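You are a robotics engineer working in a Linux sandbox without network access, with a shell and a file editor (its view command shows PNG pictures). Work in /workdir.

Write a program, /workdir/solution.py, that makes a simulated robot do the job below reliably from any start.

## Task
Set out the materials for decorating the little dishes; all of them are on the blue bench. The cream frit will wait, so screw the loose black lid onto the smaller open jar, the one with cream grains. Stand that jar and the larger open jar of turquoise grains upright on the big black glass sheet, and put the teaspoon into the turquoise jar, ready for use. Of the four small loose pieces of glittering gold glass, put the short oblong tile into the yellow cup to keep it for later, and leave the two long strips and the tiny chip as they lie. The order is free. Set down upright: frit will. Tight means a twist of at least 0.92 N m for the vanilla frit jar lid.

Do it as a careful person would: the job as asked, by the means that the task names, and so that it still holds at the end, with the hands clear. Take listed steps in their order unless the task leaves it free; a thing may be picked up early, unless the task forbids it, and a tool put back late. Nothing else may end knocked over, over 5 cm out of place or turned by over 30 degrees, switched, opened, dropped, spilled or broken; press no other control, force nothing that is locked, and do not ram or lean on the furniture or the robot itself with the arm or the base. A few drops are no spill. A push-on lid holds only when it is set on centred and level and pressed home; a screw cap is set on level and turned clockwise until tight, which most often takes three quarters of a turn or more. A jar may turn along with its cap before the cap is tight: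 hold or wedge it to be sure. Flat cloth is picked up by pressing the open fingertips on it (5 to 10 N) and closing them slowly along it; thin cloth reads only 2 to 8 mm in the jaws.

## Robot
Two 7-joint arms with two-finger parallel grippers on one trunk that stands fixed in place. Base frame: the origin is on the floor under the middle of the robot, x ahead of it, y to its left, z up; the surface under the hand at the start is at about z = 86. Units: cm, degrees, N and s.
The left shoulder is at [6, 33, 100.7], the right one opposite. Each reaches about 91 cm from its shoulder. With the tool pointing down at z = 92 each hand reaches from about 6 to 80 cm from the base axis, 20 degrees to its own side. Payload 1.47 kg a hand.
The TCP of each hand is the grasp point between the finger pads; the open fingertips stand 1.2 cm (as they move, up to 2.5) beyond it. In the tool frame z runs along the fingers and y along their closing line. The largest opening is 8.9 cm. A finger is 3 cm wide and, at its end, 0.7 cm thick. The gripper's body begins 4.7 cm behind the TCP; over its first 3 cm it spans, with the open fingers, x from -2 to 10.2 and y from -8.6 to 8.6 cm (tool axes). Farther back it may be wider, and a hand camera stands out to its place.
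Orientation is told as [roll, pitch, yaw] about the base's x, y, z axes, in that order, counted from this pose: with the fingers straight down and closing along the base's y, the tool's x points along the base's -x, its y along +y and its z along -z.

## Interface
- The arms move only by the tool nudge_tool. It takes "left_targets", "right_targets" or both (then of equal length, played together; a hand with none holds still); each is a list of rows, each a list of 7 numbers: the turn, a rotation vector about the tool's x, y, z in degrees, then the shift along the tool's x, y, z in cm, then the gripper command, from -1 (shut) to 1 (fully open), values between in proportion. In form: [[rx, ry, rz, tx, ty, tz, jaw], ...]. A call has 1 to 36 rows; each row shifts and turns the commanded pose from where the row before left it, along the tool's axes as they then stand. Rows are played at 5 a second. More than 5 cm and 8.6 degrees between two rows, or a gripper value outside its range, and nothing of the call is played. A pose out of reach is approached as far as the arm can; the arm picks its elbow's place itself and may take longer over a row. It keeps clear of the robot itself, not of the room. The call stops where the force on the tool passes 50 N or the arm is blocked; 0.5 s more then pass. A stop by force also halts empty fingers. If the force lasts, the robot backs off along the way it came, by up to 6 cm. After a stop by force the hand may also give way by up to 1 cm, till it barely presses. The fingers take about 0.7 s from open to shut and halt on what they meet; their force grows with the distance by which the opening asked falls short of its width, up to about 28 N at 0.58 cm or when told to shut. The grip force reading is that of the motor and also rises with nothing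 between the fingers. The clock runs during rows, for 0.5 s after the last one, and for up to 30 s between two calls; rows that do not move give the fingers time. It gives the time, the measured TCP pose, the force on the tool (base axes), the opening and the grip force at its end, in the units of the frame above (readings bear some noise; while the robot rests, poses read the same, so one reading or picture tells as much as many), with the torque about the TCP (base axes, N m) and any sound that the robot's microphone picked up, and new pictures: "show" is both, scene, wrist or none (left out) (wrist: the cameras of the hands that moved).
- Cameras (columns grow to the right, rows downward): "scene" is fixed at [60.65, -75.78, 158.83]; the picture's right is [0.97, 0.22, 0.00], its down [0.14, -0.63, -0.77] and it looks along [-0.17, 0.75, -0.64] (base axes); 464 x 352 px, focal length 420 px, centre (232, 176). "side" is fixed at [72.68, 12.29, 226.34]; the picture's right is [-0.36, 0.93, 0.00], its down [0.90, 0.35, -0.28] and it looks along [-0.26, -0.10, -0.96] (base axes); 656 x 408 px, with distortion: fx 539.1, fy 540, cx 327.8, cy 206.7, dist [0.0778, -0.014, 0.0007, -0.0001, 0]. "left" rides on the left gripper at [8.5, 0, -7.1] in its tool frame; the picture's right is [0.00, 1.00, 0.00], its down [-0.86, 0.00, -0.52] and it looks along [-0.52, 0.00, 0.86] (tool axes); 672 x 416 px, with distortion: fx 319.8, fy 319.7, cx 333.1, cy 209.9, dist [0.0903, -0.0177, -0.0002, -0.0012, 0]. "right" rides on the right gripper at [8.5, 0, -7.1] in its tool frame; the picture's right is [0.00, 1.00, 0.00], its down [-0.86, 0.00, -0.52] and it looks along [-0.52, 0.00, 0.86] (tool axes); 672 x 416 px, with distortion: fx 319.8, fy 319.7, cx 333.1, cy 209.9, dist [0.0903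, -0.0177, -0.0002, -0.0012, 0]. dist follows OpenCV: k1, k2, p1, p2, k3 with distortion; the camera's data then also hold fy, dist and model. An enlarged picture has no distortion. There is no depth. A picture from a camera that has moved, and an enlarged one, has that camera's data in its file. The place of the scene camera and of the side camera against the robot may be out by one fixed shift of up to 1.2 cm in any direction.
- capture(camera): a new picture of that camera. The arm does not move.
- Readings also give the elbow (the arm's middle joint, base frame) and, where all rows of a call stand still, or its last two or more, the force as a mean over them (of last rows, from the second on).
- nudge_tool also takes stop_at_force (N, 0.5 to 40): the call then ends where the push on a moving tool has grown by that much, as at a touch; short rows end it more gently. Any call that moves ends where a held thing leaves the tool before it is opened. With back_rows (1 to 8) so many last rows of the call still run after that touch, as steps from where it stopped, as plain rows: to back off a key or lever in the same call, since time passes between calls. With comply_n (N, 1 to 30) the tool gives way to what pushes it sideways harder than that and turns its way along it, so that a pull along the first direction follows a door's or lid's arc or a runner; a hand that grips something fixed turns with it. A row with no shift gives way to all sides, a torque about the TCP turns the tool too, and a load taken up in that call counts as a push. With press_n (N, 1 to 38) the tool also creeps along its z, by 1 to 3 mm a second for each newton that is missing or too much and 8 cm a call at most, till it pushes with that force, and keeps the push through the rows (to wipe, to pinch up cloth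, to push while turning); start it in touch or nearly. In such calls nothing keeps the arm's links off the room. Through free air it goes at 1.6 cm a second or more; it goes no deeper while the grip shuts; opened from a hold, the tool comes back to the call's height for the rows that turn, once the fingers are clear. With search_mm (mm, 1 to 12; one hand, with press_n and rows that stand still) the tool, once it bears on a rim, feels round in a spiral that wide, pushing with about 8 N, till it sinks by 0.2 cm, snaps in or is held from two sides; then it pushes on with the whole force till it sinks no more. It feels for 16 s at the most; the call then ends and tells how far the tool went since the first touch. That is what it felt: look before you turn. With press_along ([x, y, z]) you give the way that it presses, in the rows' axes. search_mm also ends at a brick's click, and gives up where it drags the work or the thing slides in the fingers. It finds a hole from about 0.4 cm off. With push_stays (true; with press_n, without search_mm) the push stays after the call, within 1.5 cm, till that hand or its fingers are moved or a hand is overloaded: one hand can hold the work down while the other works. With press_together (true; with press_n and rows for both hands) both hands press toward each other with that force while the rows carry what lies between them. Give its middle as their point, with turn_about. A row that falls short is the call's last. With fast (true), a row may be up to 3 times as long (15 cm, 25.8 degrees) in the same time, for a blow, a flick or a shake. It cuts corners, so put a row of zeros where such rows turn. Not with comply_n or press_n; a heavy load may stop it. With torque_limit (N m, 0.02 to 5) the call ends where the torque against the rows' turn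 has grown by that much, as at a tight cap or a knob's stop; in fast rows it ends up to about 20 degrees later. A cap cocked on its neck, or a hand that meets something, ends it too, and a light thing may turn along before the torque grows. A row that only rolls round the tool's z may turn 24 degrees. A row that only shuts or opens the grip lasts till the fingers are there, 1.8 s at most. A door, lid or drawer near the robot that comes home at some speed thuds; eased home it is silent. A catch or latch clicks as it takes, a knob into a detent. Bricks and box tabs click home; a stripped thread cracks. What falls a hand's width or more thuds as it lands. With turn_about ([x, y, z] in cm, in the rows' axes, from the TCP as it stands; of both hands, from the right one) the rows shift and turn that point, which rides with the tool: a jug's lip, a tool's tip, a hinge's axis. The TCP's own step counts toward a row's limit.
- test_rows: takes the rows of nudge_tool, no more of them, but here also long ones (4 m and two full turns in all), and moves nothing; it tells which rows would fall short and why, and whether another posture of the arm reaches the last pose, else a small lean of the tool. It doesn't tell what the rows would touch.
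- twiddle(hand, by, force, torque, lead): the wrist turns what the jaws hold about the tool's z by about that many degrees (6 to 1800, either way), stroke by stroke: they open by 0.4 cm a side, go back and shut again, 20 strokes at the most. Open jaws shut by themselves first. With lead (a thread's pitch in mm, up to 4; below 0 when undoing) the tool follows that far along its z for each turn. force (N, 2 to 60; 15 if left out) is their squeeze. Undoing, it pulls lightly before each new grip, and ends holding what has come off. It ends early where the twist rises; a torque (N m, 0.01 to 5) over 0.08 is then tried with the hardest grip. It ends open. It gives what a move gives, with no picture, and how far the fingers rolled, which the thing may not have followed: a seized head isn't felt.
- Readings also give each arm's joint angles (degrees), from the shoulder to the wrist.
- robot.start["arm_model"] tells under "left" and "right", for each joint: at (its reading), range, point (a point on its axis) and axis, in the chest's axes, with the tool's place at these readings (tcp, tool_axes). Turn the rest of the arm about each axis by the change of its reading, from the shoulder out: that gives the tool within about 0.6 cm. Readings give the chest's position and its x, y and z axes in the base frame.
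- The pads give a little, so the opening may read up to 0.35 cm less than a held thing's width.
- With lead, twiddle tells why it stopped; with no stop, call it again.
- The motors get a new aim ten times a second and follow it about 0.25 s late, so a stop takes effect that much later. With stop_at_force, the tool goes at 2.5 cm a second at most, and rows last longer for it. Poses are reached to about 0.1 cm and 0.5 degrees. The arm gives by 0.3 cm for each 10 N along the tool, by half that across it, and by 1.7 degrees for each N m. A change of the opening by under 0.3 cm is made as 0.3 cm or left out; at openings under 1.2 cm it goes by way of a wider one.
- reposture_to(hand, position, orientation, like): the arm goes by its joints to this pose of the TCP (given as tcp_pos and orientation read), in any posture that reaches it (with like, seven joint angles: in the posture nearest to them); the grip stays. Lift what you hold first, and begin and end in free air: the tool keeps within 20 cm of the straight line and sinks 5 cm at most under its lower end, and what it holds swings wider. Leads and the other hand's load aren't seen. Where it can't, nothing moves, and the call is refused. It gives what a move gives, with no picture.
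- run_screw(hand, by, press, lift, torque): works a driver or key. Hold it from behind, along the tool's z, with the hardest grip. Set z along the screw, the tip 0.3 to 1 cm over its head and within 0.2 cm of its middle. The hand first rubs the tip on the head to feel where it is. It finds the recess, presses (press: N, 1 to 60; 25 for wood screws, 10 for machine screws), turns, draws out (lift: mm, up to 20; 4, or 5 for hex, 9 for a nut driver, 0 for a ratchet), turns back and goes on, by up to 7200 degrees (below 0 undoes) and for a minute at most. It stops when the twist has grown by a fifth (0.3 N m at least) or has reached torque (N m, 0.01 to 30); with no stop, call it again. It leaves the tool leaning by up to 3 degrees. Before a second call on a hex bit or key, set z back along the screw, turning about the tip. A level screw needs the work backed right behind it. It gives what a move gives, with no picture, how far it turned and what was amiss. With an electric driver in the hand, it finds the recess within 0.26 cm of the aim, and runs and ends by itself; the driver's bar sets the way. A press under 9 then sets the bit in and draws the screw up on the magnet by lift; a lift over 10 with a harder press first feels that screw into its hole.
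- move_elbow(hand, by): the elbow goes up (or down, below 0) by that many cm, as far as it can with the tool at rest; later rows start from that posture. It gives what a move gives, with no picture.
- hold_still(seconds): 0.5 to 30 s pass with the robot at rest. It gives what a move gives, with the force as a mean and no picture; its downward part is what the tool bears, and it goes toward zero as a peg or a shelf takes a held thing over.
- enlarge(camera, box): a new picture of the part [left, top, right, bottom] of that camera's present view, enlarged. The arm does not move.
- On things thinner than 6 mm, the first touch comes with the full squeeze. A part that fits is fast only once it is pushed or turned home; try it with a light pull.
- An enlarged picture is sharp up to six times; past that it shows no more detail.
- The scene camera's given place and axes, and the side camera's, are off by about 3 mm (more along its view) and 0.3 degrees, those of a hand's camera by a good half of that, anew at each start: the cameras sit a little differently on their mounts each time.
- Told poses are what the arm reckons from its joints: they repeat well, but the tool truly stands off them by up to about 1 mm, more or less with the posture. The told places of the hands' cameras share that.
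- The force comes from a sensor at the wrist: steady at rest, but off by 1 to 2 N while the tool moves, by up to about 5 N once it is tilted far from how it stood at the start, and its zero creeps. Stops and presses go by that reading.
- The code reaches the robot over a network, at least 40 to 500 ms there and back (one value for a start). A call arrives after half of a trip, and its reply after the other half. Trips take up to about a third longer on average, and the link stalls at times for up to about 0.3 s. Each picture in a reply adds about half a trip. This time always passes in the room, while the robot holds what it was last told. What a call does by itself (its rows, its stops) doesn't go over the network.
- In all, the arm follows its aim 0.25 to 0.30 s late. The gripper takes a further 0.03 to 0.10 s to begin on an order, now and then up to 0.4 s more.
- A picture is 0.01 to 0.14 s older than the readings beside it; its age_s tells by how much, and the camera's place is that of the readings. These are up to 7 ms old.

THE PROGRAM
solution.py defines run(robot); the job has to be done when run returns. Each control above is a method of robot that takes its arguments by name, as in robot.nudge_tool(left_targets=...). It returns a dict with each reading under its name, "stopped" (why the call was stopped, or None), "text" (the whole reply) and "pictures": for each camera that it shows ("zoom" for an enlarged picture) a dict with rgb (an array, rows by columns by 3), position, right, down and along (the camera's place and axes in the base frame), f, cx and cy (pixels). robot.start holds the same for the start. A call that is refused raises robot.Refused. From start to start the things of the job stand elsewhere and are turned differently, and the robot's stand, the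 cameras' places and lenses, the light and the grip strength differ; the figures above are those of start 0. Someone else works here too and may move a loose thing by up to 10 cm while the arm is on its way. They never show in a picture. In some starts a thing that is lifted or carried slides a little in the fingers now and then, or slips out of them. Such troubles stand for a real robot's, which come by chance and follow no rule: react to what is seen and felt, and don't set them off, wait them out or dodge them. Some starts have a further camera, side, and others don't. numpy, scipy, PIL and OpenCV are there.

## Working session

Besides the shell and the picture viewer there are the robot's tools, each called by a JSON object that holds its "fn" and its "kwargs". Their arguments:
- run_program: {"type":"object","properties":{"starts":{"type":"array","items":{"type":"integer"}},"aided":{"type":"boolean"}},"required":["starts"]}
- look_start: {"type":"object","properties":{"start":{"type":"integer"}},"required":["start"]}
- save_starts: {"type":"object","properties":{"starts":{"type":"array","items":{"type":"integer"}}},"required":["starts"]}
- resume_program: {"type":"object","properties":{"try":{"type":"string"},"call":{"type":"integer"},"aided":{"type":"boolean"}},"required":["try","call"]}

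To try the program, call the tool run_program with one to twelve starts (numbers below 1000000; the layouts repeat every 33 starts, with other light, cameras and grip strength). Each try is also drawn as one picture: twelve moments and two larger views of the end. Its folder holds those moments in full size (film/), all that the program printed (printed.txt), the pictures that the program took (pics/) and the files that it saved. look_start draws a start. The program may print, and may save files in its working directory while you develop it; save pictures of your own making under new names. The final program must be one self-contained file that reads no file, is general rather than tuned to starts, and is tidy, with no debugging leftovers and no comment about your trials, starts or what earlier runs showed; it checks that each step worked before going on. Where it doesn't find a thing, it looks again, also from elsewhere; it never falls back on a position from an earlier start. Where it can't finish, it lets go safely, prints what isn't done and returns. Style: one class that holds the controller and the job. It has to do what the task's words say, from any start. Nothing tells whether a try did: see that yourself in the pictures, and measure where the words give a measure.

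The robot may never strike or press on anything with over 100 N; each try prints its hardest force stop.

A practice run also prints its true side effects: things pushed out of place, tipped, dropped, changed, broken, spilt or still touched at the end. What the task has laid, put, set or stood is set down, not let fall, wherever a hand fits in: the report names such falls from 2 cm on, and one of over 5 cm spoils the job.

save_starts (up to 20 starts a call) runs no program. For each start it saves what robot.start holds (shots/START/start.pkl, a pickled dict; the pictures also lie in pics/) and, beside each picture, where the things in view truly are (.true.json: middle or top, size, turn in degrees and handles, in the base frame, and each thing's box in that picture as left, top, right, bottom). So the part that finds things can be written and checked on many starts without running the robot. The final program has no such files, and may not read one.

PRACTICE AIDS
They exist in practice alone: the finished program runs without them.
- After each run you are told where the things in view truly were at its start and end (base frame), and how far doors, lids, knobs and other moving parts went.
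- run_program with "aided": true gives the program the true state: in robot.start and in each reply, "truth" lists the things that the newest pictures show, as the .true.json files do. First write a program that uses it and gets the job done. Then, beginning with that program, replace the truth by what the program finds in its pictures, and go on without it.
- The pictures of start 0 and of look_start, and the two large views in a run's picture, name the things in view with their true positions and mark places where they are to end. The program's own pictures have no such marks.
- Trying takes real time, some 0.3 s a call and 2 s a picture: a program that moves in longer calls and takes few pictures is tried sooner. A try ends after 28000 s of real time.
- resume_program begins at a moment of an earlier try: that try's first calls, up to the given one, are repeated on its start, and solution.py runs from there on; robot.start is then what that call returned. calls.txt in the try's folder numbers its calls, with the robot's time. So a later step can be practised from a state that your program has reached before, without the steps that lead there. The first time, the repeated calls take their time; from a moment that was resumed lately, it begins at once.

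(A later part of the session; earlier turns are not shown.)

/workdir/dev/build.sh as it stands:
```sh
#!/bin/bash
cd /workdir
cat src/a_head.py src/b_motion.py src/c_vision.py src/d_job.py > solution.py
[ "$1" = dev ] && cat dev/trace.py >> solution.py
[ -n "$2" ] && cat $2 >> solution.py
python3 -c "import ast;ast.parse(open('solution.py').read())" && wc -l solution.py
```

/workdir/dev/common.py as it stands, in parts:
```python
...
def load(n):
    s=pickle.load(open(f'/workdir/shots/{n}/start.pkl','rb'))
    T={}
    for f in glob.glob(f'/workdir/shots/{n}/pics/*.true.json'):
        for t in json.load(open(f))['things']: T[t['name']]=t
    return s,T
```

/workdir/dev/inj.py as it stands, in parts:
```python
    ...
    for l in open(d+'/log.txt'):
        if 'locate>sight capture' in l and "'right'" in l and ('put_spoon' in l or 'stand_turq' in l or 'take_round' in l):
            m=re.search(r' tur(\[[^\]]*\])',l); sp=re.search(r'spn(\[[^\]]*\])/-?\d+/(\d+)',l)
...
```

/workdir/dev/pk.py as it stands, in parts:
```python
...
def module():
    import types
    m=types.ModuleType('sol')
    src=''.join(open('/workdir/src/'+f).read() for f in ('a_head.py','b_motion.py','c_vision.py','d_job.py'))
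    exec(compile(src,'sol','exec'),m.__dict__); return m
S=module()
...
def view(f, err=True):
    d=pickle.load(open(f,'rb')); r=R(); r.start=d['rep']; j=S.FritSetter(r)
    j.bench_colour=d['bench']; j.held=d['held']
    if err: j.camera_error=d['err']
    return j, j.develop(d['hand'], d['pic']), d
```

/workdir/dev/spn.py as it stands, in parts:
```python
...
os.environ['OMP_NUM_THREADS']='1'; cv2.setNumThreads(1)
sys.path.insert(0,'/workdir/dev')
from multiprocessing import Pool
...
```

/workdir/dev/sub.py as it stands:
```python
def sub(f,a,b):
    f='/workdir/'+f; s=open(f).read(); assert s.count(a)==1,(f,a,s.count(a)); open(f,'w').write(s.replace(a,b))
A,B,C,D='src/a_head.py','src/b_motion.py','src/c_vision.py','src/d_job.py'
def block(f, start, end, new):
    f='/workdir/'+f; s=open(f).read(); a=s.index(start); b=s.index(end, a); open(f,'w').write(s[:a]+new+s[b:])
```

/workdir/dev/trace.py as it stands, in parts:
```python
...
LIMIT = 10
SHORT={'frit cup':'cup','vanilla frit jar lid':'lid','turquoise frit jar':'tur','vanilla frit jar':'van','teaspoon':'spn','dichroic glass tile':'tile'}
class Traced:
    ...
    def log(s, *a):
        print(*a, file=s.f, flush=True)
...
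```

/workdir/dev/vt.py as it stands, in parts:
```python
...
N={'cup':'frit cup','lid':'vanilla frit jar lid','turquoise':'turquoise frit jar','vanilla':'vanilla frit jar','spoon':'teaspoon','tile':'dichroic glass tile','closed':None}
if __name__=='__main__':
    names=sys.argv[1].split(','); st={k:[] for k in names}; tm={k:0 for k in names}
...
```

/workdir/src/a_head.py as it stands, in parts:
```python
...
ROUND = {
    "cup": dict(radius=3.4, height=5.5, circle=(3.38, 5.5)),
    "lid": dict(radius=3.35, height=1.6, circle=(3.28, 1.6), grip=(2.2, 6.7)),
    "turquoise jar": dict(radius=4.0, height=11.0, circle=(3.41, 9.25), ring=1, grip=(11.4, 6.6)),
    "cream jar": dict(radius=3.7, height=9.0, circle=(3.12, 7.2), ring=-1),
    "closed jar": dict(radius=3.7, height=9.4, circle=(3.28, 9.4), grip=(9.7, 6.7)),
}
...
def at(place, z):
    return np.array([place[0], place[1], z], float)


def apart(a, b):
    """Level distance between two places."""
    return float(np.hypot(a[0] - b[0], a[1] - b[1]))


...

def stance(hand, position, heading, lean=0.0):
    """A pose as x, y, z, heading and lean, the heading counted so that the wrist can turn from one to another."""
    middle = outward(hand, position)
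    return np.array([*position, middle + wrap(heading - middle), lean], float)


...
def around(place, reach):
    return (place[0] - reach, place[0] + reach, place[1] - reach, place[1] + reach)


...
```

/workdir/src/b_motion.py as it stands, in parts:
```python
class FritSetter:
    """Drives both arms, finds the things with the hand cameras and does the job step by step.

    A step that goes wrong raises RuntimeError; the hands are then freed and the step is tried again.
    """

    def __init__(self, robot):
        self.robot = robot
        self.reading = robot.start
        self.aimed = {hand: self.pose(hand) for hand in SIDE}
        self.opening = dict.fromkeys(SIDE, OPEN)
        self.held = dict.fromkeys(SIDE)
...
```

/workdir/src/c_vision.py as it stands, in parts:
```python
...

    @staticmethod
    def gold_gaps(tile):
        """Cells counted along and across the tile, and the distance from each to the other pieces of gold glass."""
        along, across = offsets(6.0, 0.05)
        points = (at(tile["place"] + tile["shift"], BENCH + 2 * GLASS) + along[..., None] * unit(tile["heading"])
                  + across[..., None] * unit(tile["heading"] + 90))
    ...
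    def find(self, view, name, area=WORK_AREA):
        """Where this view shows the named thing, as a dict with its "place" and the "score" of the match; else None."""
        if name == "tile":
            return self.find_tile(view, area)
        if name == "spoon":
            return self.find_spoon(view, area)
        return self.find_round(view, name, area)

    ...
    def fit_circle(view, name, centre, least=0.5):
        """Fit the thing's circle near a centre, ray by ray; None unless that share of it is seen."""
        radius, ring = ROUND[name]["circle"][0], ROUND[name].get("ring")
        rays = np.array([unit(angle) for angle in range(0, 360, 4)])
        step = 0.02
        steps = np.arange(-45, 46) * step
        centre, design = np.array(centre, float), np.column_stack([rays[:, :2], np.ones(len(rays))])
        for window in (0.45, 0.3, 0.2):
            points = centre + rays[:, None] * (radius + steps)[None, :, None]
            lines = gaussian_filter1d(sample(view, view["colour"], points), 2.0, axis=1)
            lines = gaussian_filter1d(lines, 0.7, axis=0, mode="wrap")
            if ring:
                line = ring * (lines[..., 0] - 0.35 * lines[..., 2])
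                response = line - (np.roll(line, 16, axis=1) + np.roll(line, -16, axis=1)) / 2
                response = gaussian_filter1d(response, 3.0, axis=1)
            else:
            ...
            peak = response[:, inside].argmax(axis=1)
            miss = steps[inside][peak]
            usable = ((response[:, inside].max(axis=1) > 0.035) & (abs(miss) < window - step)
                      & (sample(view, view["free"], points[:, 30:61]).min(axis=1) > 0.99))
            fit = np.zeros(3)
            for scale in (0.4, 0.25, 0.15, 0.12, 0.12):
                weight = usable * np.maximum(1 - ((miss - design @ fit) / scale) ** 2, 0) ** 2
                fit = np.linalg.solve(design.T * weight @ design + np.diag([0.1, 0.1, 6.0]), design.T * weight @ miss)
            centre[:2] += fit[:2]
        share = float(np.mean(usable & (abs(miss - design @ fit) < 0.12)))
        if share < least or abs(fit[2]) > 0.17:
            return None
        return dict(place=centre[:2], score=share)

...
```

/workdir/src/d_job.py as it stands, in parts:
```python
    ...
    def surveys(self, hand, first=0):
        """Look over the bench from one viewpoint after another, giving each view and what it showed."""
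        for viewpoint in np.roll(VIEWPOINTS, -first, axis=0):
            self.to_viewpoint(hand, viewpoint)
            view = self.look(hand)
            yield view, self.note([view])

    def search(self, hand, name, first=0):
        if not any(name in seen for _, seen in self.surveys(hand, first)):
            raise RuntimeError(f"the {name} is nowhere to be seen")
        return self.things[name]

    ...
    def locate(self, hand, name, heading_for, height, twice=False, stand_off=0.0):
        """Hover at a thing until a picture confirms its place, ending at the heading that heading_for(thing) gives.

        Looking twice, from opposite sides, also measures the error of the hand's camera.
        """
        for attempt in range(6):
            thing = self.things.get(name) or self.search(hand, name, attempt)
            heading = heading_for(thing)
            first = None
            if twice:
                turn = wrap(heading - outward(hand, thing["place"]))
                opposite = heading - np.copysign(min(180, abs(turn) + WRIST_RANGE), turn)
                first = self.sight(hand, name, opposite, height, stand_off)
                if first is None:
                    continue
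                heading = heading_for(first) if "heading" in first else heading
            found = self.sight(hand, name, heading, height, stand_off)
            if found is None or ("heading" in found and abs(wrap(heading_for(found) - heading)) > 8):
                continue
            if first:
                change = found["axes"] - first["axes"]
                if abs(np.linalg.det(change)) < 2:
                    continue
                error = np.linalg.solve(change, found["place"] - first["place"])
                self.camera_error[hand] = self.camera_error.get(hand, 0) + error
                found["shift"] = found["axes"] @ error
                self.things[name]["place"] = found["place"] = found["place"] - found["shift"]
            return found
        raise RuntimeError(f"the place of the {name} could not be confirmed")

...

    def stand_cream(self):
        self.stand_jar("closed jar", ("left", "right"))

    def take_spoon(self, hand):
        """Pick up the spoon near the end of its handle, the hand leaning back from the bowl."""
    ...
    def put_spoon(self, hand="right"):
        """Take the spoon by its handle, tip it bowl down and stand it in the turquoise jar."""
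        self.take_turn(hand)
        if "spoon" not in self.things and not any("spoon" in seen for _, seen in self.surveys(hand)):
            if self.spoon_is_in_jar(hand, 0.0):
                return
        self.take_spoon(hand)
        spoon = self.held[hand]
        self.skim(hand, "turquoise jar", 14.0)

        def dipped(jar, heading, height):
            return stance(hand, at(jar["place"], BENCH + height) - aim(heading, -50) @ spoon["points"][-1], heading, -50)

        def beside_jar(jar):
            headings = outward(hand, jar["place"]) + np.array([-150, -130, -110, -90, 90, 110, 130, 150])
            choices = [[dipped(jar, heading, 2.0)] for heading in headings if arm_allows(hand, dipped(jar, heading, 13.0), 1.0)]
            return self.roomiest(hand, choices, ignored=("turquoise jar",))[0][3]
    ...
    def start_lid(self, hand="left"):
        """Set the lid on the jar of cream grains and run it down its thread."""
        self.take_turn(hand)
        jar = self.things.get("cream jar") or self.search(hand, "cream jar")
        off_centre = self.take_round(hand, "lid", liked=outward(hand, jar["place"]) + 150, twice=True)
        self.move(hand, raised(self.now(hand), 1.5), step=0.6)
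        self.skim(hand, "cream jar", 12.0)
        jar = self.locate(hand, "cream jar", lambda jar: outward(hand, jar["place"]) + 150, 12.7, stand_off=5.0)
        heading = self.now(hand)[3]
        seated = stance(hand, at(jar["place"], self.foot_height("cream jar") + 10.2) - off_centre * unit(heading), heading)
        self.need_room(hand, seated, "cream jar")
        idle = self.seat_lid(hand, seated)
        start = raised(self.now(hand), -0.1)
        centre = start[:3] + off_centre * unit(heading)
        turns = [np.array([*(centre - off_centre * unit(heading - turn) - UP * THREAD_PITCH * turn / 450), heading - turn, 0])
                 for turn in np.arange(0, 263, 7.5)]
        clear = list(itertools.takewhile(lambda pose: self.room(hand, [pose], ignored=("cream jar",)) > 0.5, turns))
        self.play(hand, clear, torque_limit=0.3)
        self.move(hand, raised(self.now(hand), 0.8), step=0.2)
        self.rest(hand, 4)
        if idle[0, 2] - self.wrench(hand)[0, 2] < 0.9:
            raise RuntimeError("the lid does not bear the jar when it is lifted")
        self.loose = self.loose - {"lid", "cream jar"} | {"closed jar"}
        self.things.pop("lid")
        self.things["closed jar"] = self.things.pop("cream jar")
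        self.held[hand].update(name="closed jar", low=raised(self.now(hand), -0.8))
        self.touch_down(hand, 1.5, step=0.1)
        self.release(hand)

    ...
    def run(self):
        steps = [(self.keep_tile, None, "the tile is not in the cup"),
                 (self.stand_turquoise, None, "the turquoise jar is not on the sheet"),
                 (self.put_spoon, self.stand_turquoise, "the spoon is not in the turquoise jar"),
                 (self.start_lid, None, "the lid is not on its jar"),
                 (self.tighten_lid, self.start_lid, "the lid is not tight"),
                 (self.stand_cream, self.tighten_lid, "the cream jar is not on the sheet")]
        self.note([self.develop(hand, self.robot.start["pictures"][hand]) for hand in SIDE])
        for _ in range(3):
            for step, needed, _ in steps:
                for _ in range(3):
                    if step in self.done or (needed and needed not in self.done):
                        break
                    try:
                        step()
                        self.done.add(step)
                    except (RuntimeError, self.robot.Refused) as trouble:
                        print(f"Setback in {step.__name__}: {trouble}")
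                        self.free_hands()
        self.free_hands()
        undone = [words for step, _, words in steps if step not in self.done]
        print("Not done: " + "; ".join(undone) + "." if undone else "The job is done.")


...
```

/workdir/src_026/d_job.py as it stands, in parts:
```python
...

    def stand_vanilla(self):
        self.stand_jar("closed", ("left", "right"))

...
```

```bash
cd /workdir && cat > /tmp/rad.py <<'E'
import sys,glob,re,collections; sys.path.insert(0,'/workdir/dev')
from pk import *
src=''.join(open('/workdir/src/'+f).read() for f in ('a_head.py','b_motion.py','c_vision.py','d_job.py'))
src=src.replace("return dict(place=centre[:2], score=share)","return dict(place=centre[:2], score=share, dr=fit[2])")
exec(compile(src,'s','exec'),S.__dict__)
R=collections.defaultdict(list)
for f in sorted(glob.glob('/workdir/runs/02[368]_start*/log.txt')):
    L=open(f).read().split('\n')
    for i,l in enumerate(L):
        if 'locate>sight capture' in l:
            k=i+1
            while L[k].lstrip().startswith('find'): k+=1
            last=L[k-1].strip(); m=re.search(r"'place': (\[.*?\])",last)
            name=re.match(r'find (.*?) (\{|None)',last)[1]
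            name={'turquoise':'turquoise jar','vanilla':'cream jar','closed':'closed jar'}.get(name,name)
            if not m or name not in S.ROUND: continue
            hand=re.search(r"'camera': '(\w+)'",l)[1]
            j,v,d=view(f.replace('log.txt',f'v{int(l.split()[0]):03d}_{hand}.pkl'))
            p=eval(m[1]); z=86+0.3*(p[0]>56 and name!='cup')+S.ROUND[name]['circle'][1]
            r0=S.ROUND[name]['circle']; best=None
            for dr in (0,0.15,-0.15):
                S.ROUND[name]['circle']=(r0[0]+dr,r0[1]); g=j.fit_circle(v,name,S.at(p,z),0.2); S.ROUND[name]['circle']=r0
                if g and (best is None or g['score']>best[0]+0.02): best=(g['score'],dr+g['dr'])
            if best: R[(l.split()[1].split('>')[0].replace('stand_cream','stand_vanilla'),name)].append((round(float(best[1]),2),f[-11:-8],round(best[0],2)))
for k,v in R.items():
    v.sort(); print(k,len(v),v[:2],'median',v[len(v)//2][0],v[-3:])
E
python3 /tmp/rad.py; python3 - <<'E'
import json,glob
for f in ('runs/028_start129/pics','runs/028_start130/pics'):
    print(sorted(glob.glob('/workdir/'+f+'/*'))[:4])
d=json.load(open(glob.glob('/workdir/shots/30/pics/*side.true.json')[0] if glob.glob('/workdir/shots/30/pics/*side.true.json') else glob.glob('/workdir/shots/30/pics/*scene.true.json')[0]))
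print([t for t in (d if isinstance(d,list) else d['things']) if 'cup' in t['name']])
E
```

```text
('keep_tile', 'cup') 36 [(-0.11, '121', 1.0), (-0.09, '109', 1.0)] median 0.03 [(0.09, '111', 0.89), (0.1, '124', 0.9), (0.19, '129', 0.86)]
('tile_is_kept', 'cup') 45 [(-0.06, '121', 1.0), (-0.05, '109', 1.0)] median 0.02 [(0.07, '124', 1.0), (0.07, '132', 1.0), (0.14, '129', 1.0)]
('take_round', 'turquoise jar') 76 [(-0.02, '106', 0.99), (-0.02, '108', 1.0)] median 0.05 [(0.1, '119', 0.89), (0.11, '124', 1.0), (0.11, '124', 1.0)]
('stand_turquoise', 'turquoise jar') 36 [(-0.02, '108', 0.94), (-0.01, '106', 1.0)] median 0.04 [(0.15, '120', 0.81), (0.16, '128', 0.81), (0.17, '123', 0.88)]
('put_spoon', 'turquoise jar') 41 [(-0.04, '108', 0.76), (-0.01, '106', 0.71)] median 0.05 [(0.08, '119', 0.73), (0.08, '127', 0.74), (0.11, '124', 0.72)]
('spoon_is_in_jar', 'turquoise jar') 46 [(-0.01, '108', 0.99), (-0.0, '106', 0.98)] median 0.03 [(0.07, '119', 0.97), (0.08, '115', 0.98), (0.08, '124', 0.98)]
('take_round', 'lid') 82 [(-0.11, '121', 0.9), (-0.11, '121', 0.9)] median -0.01 [(0.09, '129', 0.92), (0.11, '131', 0.83), (0.13, '113', 0.87)]
('start_lid', 'cream jar') 41 [(-0.04, '117', 0.84), (-0.02, '109', 0.87)] median 0.04 [(0.14, '125', 0.81), (0.17, '124', 0.9), (0.17, '129', 0.78)]
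('tighten_lid', 'closed jar') 38 [(-0.1, '121', 0.84), (-0.09, '117', 0.77)] median 0.02 [(0.15, '119', 0.82), (0.16, '129', 0.84), (0.16, '129', 0.9)]
('take_round', 'closed jar') 46 [(-0.1, '118', 0.8), (-0.09, '121', 0.82)] median -0.01 [(0.08, '125', 0.78), (0.15, '129', 0.84), (0.17, '129', 0.83)]
('stand_vanilla', 'closed jar') 37 [(-0.15, '103', 0.62), (-0.13, '121', 0.84)] median -0.02 [(0.09, '129', 0.76), (0.16, '122', 0.7), (0.18, '112', 0.69)]
['/workdir/runs/028_start129/pics/000_left.json', '/workdir/runs/028_start129/pics/000_left.png', '/workdir/runs/028_start129/pics/000_right.json', '/workdir/runs/028_start129/pics/000_right.png']
['/workdir/runs/028_start130/pics/000_left.json', '/workdir/runs/028_start130/pics/000_left.png', '/workdir/runs/028_start130/pics/000_right.json', '/workdir/runs/028_start130/pics/000_right.png']
[{'name': 'frit cup', 'centre': [36.2, 33.6, 88.8], 'size': [6.8, 6.6, 5.5], 'yaw': 29.0, 'tilt': 0, 'foot_top_z': [86.0, 91.5], 'box': [433, 141, 460, 168]}]
```

```bash
cd /workdir && cp -r src src_029 && python3 - <<'E'
import sys,re; sys.path.insert(0,'/workdir/dev')
from sub import *
sub(C,'''        radius, ring = ROUND[name]["circle"][0], ROUND[name].get("ring")
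        rays''','''        true_radius, ring = ROUND[name]["circle"][0], ROUND[name].get("ring")
        rays''')
sub(C,'''        centre, design = np.array(centre, float), np.column_stack([rays[:, :2], np.ones(len(rays))])
''','''        centre, radius = np.array(centre, float), true_radius
        design = np.column_stack([rays[:, :2], np.ones(len(rays))])
''')
sub(C,'''            centre[:2] += fit[:2]
''','''            centre[:2] += fit[:2]
            radius += fit[2]
''')
sub(C,'''        if share < least or abs(fit[2]) > 0.17:
''','''        # A camera that sits higher or lower than it is told to shows the circle a little smaller or larger.
        if share < least or abs(radius - true_radius) > 0.12 + true_radius / (view["position"][2] - centre[2]):
''')
E
cat > dev/stress.py <<'E'
import sys,glob,re,collections,types,pickle; sys.path.insert(0,'/workdir/dev')
import pk
from pk import *
from multiprocessing import Pool
def load(dirn):
    m=types.ModuleType('s'); exec(compile(''.join(open(f'/workdir/{dirn}/'+f).read() for f in ('a_head.py','b_motion.py','c_vision.py','d_job.py')),'s','exec'),m.__dict__); return m
MODS={d:load(d) for d in sys.argv[1:]}
items=[]
for f in sorted(glob.glob('/workdir/runs/0[23]*_start*/log.txt')):
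    if int(f.split('/')[3][:3]) not in (23,26,28) and int(f.split('/')[3][:3])<30: continue
    L=open(f).read().split('\n')
    for i,l in enumerate(L):
        if 'locate>sight capture' in l:
            k=i+1
            while L[k].lstrip().startswith('find'): k+=1
            last=L[k-1].strip(); m=re.search(r"'place': (\[.*?\])",last)
            name=re.match(r'find (.*?) (\{|None)',last)[1]
            name={'turquoise':'turquoise jar','vanilla':'cream jar','closed':'closed jar'}.get(name,name)
            if not m or name not in S.ROUND: continue
            hand=re.search(r"'camera': '(\w+)'",l)[1]
            items.append((f.replace('log.txt',f'v{int(l.split()[0]):03d}_{hand}.pkl'),name,eval(m[1]),l.split()[1].split('>')[0].replace('stand_cream','stand_vanilla')))
def work(it):
    f,name,p,where=it; cv2.setNumThreads(1); out={}
    for dn,M in MODS.items():
        pk.S=M; j,v,d=view(f)
        j.foot_height=lambda n: 86+0.3*(p[0]>56 and name!='cup')
        for sh in (0,0.5,-0.5):
            g=j.find(dict(v,position=v['position']+sh*np.array(v['along'])),name,M.around(p,4))
            out[dn,sh]=(g['score'],M.apart(g['place'],p)) if g else (0,0)
    return (where,name),f,out
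if __name__=='__main__':
    with Pool(4) as P: res=P.map(work,items)
    for key in sorted({r[0] for r in res}):
        line=f'{key[0][:15]:16}{key[1][:9]:10}'
        for dn in MODS:
            for sh in (0,0.5,-0.5):
                a=np.array([r[2][dn,sh] for r in res if r[0]==key]); line+=f' | {(a[:,0]<0.5).sum():2d}/{len(a)} {np.median(a[:,0]):.2f} {a[:,1].max():.2f}'
            line+=' ||'
        print(line)
    dn=list(MODS)[-1]
    print([(r[1][14:],np.round(r[2][dn,0],2).tolist()) for r in res if r[2][dn,0][1]>0.1 or r[2][dn,0][0]<0.55])
E
nproc; time python3 dev/stress.py src_029 src
```

```text
2
keep_tile       cup        |  0/36 0.88 0.01 |  4/36 0.86 0.25 | 10/36 0.86 0.24 || |  0/36 0.87 0.18 |  0/36 0.87 0.25 |  0/36 0.88 0.18 ||
put_spoon       turquoise  |  0/41 0.73 0.01 |  0/41 0.73 0.06 |  2/41 0.70 0.20 || |  0/41 0.73 0.01 |  0/41 0.73 0.06 |  0/41 0.73 0.19 ||
spoon_is_in_jar turquoise  |  0/46 0.98 0.01 |  0/46 0.98 0.10 |  0/46 0.97 0.11 || |  0/46 0.98 0.01 |  0/46 0.98 0.10 |  0/46 0.98 0.10 ||
stand_turquoise turquoise  |  0/36 0.83 0.01 |  0/36 0.83 0.17 |  2/36 0.80 0.13 || |  0/36 0.83 0.15 |  0/36 0.83 0.17 |  0/36 0.83 0.05 ||
stand_vanilla   closed ja  |  1/37 0.73 0.01 |  0/37 0.66 0.25 |  1/37 0.77 0.17 || |  0/37 0.77 0.16 |  0/37 0.67 0.27 |  0/37 0.78 0.18 ||
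start_lid       cream jar  |  0/41 0.81 0.01 |  0/41 0.80 0.15 |  3/41 0.70 0.16 || |  0/41 0.83 0.13 |  0/41 0.81 0.15 |  2/41 0.81 0.16 ||
take_round      closed ja  |  0/46 0.82 0.10 |  0/46 0.74 0.08 |  0/46 0.82 0.17 || |  0/46 0.83 0.09 |  0/46 0.75 0.08 |  0/46 0.83 0.17 ||
take_round      lid        |  0/82 0.84 0.03 |  0/82 0.75 0.11 |  0/82 0.89 0.08 || |  0/82 0.78 0.11 |  0/82 0.75 0.16 |  0/82 0.87 0.12 ||
take_round      turquoise  |  0/76 1.00 0.01 |  0/76 1.00 0.07 |  4/76 0.98 0.08 || |  0/76 1.00 0.01 |  0/76 1.00 0.06 |  0/76 1.00 0.06 ||
tighten_lid     closed ja  |  1/38 0.81 0.02 |  1/38 0.73 0.15 |  1/38 0.84 0.17 || |  1/38 0.76 0.11 |  1/38 0.74 0.16 |  1/38 0.80 0.17 ||
tile_is_kept    cup        |  0/45 0.92 0.01 |  0/45 0.94 0.17 |  1/45 0.92 0.18 || |  0/45 0.92 0.01 |  0/45 0.94 0.17 |  0/45 0.92 0.18 ||
[('023_start102/v095_left.pkl', [0.42, 0.01]), ('023_start104/v074_left.pkl', [0.73, 0.11]), ('023_start110/v072_left.pkl', [0.73, 0.1]), ('026_start118/v073_left.pkl', [0.84, 0.11]), ('026_start121/v072_left.pkl', [0.87, 0.11]), ('026_start121/v146_left.pkl', [0.56, 0.12]), ('026_start122/v187_left.pkl', [0.63, 0.16]), ('026_start123/v059_right.pkl', [0.9, 0.15]), ('026_start123/v119_left.pkl', [0.76, 0.11]), ('028_start114/v093_left.pkl', [0.71, 0.11]), ('028_start124/v089_left.pkl', [0.74, 0.11]), ('028_start124/v099_left.pkl', [0.89, 0.13]), ('028_start125/v121_left.pkl', [0.73, 0.11]), ('028_start126/v149_left.pkl', [0.62, 0.11]), ('028_start129/v022_left.pkl', [0.86, 0.18]), ('028_start132/v079_left.pkl', [0.74, 0.11])]
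real	0m43.031s
user	1m19.587s
sys	0m5.304s
```

```bash
cd /workdir && rm -rf src_alt && cp -r src_029 src_alt && python3 - <<'E'
f='/workdir/src_alt/c_vision.py'; s=open(f).read()
s=s.replace('''    @staticmethod
    def fit_circle(view, name, centre, least=0.5):
        """Fit the thing's circle near a centre, ray by ray; None unless that share of it is seen."""
        radius, ring = ROUND[name]["circle"][0], ROUND[name].get("ring")
''','''    def fit_circle(self, view, name, centre, least=0.5):
        radius = ROUND[name]["circle"][0]
        play = 0.6 * radius / (view["position"][2] - centre[2])
        fits = [(self.fit_radius(view, ROUND[name].get("ring"), centre, radius + k * play, least), k) for k in (0, 1, -1)]
        return max(((f, k) for f, k in fits if f), key=lambda a: a[0]["score"] - 0.06 * abs(a[1]), default=(None,))[0]

    @staticmethod
    def fit_radius(view, ring, centre, radius, least):
''')
open(f,'w').write(s)
E
cat > /tmp/acc.py <<'E'
import sys; sys.argv=['x','src_029','src','src_alt']
exec(open('/workdir/dev/stress.py').read().split("def work")[0])
import json
def truth(start):
    T={}
    for f in glob.glob(f'/workdir/shots/{start%33}/pics/*.true.json'):
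        d=json.load(open(f)); d=d if isinstance(d,list) else d.get('things',d)
        for t in d: T.setdefault(t['name'],[]).append(np.array(t['centre'][:2]))
    return T
TR={s:truth(s) for s in range(33)}
N={'lid':'vanilla frit jar lid','cream jar':'vanilla frit jar','cup':'frit cup'}
for dn,M in MODS.items():
    pk.S=M; E=collections.defaultdict(list); lids=collections.defaultdict(list)
    for f,name,p,where in items:
        if name not in N or where=='tile_is_kept': continue
        st=int(f.split('/')[3][9:]); t=min(TR[st%33][N[name]],key=lambda t:M.apart(t,p))
        if M.apart(t,p)>0.8: continue
        j,v,d=view(f); g=j.find(v,name,M.around(p,4))
        if not g: continue
        if name=='lid': lids[f.split('/')[3]].append(g['place']-t)
        E[name].append(M.apart(g['place'],t))
    E['lid2']=[np.linalg.norm(np.mean(v[:2],axis=0)) for v in lids.values() if len(v)>1]
    print(dn,{k:(len(v),np.round([np.mean(v),np.percentile(v,90),np.max(v)],3).tolist()) for k,v in E.items()})
E
python3 /tmp/acc.py; python3 dev/stress.py src_alt
```

```text
keep_tile       cup        |  0/36 0.88 0.17 |  0/36 0.87 0.25 |  0/36 0.88 0.13 ||
put_spoon       turquoise  |  0/41 0.73 0.01 |  0/41 0.73 0.06 |  0/41 0.73 0.06 ||
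spoon_is_in_jar turquoise  |  0/46 0.98 0.01 |  0/46 0.98 0.10 |  0/46 0.97 0.11 ||
stand_turquoise turquoise  |  0/36 0.84 0.15 |  0/36 0.83 0.17 |  0/36 0.83 0.13 ||
stand_vanilla   closed ja  |  0/37 0.76 0.22 |  0/37 0.76 0.27 |  0/37 0.78 0.17 ||
start_lid       cream jar  |  0/41 0.82 0.12 |  0/41 0.82 0.17 |  0/41 0.81 0.21 ||
take_round      closed ja  |  0/46 0.83 0.15 |  0/46 0.84 0.12 |  0/46 0.84 0.13 ||
take_round      lid        |  0/82 0.89 0.16 |  0/82 0.88 0.11 |  0/82 0.89 0.08 ||
take_round      turquoise  |  0/76 1.00 0.01 |  0/76 1.00 0.07 |  0/76 1.00 0.06 ||
tighten_lid     closed ja  |  1/38 0.83 0.20 |  1/38 0.84 0.15 |  1/38 0.84 0.17 ||
tile_is_kept    cup        |  0/45 0.92 0.01 |  0/45 0.94 0.17 |  0/45 0.92 0.18 ||
[('023_start102/v095_left.pkl', [0.45, 0.01]), ('023_start104/v045_right.pkl', [0.86, 0.13]), ('023_start109/v074_left.pkl', [0.87, 0.12]), ('026_start112/v156_left.pkl', [0.68, 0.22]), ('026_start113/v096_left.pkl', [0.9, 0.16]), ('026_start118/v073_left.pkl', [0.89, 0.11]), ('026_start118/v150_left.pkl', [0.82, 0.11]), ('026_start121/v072_left.pkl', [0.91, 0.11]), ('026_start121/v074_left.pkl', [0.87, 0.12]), ('026_start121/v134_left.pkl', [0.84, 0.11]), ('026_start122/v110_left.pkl', [0.87, 0.11]), ('026_start122/v187_left.pkl', [0.69, 0.13]), ('026_start123/v059_right.pkl', [0.88, 0.15]), ('028_start122/v073_left.pkl', [0.87, 0.11]), ('028_start122/v144_left.pkl', [0.71, 0.15]), ('028_start124/v099_left.pkl', [0.9, 0.12]), ('028_start129/v022_left.pkl', [0.86, 0.17]), ('028_start129/v099_left.pkl', [0.89, 0.2]), ('028_start129/v164_left.pkl', [0.89, 0.1]), ('028_start130/v146_left.pkl', [0.79, 0.15]), ('028_start131/v071_left.pkl', [0.87, 0.11])]Traceback (most recent call last):
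  File "/tmp/acc.py", line 16, in <module>
    st=int(f.split('/')[3][9:]); t=min(TR[st%33][N[name]],key=lambda t:M.apart(t,p))
                                       ~~~~~~~~~^^^^^^^^^
KeyError: 'vanilla frit jar lid'
```

```bash
cd /workdir && sed -i "s/st=int(f.split('\/')\[3\]\[9:\]); t=min(TR\[st%33\]\[N\[name\]\],key/st=int(f.split('\/')[3][9:]); t=min(TR[st%33].get(N[name],[np.zeros(2)]) if name!='lid' else [np.array([x,y]) for x in (41.,46) for y in (9.,14,19)],key/" /tmp/acc.py && python3 /tmp/acc.py
```

```text
src_029 {'cup': (36, [0.086, 0.121, 0.325]), 'lid': (82, [0.091, 0.163, 0.269]), 'cream jar': (41, [0.106, 0.155, 0.314]), 'lid2': (36, [0.079, 0.109, 0.182])}
src {'cup': (36, [0.081, 0.123, 0.147]), 'lid': (82, [0.101, 0.178, 0.261]), 'cream jar': (41, [0.106, 0.156, 0.321]), 'lid2': (36, [0.082, 0.131, 0.209])}
src_alt {'cup': (36, [0.081, 0.121, 0.149]), 'lid': (82, [0.087, 0.147, 0.222]), 'cream jar': (41, [0.107, 0.155, 0.314]), 'lid2': (36, [0.079, 0.109, 0.188])}
```

```bash
cd /workdir && cp src_029/c_vision.py src/c_vision.py && python3 - <<'E'
import sys,re; sys.path.insert(0,'/workdir/dev')
from sub import *
sub(C,'''    @staticmethod
    def fit_circle(view, name, centre, least=0.5):
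        """Fit the thing's circle near a centre, ray by ray; None unless that share of it is seen."""
        radius, ring = ROUND[name]["circle"][0], ROUND[name].get("ring")
''','''    def fit_circle(self, view, name, centre, least=0.5):
        """Fit the thing's circle near a centre; None unless that share of it is seen.

        The camera may sit a little higher or lower than it is told to, so a smaller and a larger circle are tried too.
        """
        radius, ring = ROUND[name]["circle"][0], ROUND[name].get("ring")
        play = 0.6 * radius / (view["position"][2] - centre[2])
        fits = {size: self.fit_rays(view, centre, radius + size * play, ring) for size in (0, 1, -1)}
        best = max(fits, key=lambda size: fits[size]["score"] - 0.06 * abs(size))
        return fits[best] if fits[best]["score"] >= least else None

    @staticmethod
    def fit_rays(view, centre, radius, ring):
        """Move a circle onto the edge, or the bright or dark ring, that rays from its centre meet."""
''')
sub(C,'''        if share < least or abs(fit[2]) > 0.17:
            return None
        return dict(place=centre[:2], score=share)
''','''        return dict(place=centre[:2], score=share if abs(fit[2]) < 0.17 else 0.0)
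''')
sub(D,'''    def search(self, hand, name, first=0):
        if not any(name in seen for _, seen in self.surveys(hand, first)):
''','''    def known(self, hand, name, first=0):
        """Where a thing was last seen; if it has gone from there, search for it."""
        if name not in self.things and not any(name in seen for _, seen in self.surveys(hand, first)):
''')
sub(D,'thing = self.things.get(name) or self.search(hand, name, attempt)','thing = self.known(hand, name, attempt)')
sub(D,'jar = self.things.get("cream jar") or self.search(hand, "cream jar")','jar = self.known(hand, "cream jar")')
sub(D,'''        self.take_spoon(hand)
        spoon = self.held[hand]
''','''        self.known(hand, "turquoise jar")
        self.take_spoon(hand)
        spoon = self.held[hand]
''')
sub(D,'''                    except (RuntimeError, self.robot.Refused) as trouble:
                        print(f"Setback''','''                    except Exception as trouble:
                        print(f"Setback''')
sub(B,'except (RuntimeError, self.robot.Refused) as trouble:','except Exception as trouble:')
sub(B,'A step that goes wrong raises RuntimeError; the hands are then freed and the step is tried again.','A step that goes wrong raises an error; the hands are then freed and the step is tried again.')
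E
python3 dev/stress.py src | cut -c1-400; dev/build.sh dev
```

```text
keep_tile       cup        |  0/36 0.88 0.17 |  0/36 0.87 0.25 |  0/36 0.88 0.13 ||
put_spoon       turquoise  |  0/41 0.73 0.01 |  0/41 0.73 0.06 |  0/41 0.73 0.06 ||
spoon_is_in_jar turquoise  |  0/46 0.98 0.01 |  0/46 0.98 0.10 |  0/46 0.97 0.11 ||
stand_turquoise turquoise  |  0/36 0.84 0.15 |  0/36 0.83 0.17 |  0/36 0.83 0.13 ||
stand_vanilla   closed ja  |  0/37 0.76 0.22 |  0/37 0.76 0.27 |  0/37 0.78 0.17 ||
start_lid       cream jar  |  0/41 0.82 0.12 |  0/41 0.82 0.17 |  0/41 0.81 0.21 ||
take_round      closed ja  |  0/46 0.83 0.15 |  0/46 0.84 0.12 |  0/46 0.84 0.13 ||
take_round      lid        |  0/82 0.89 0.16 |  0/82 0.88 0.11 |  0/82 0.89 0.08 ||
take_round      turquoise  |  0/76 1.00 0.01 |  0/76 1.00 0.07 |  0/76 1.00 0.06 ||
tighten_lid     closed ja  |  1/38 0.83 0.20 |  1/38 0.84 0.15 |  1/38 0.84 0.17 ||
tile_is_kept    cup        |  0/45 0.92 0.01 |  0/45 0.94 0.17 |  0/45 0.92 0.18 ||
[('023_start102/v095_left.pkl', [0.45, 0.01]), ('023_start104/v045_right.pkl', [0.86, 0.13]), ('023_start109/v074_left.pkl', [0.87, 0.12]), ('026_start112/v156_left.pkl', [0.68, 0.22]), ('026_start113/v096_left.pkl', [0.9, 0.16]), ('026_start118/v073_left.pkl', [0.89, 0.11]), ('026_start118/v150_left.pkl', [0.82, 0.11]), ('026_start121/v072_left.pkl', [0.91, 0.11]), ('026_start121/v074_left.pkl', 
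1304 solution.py
```

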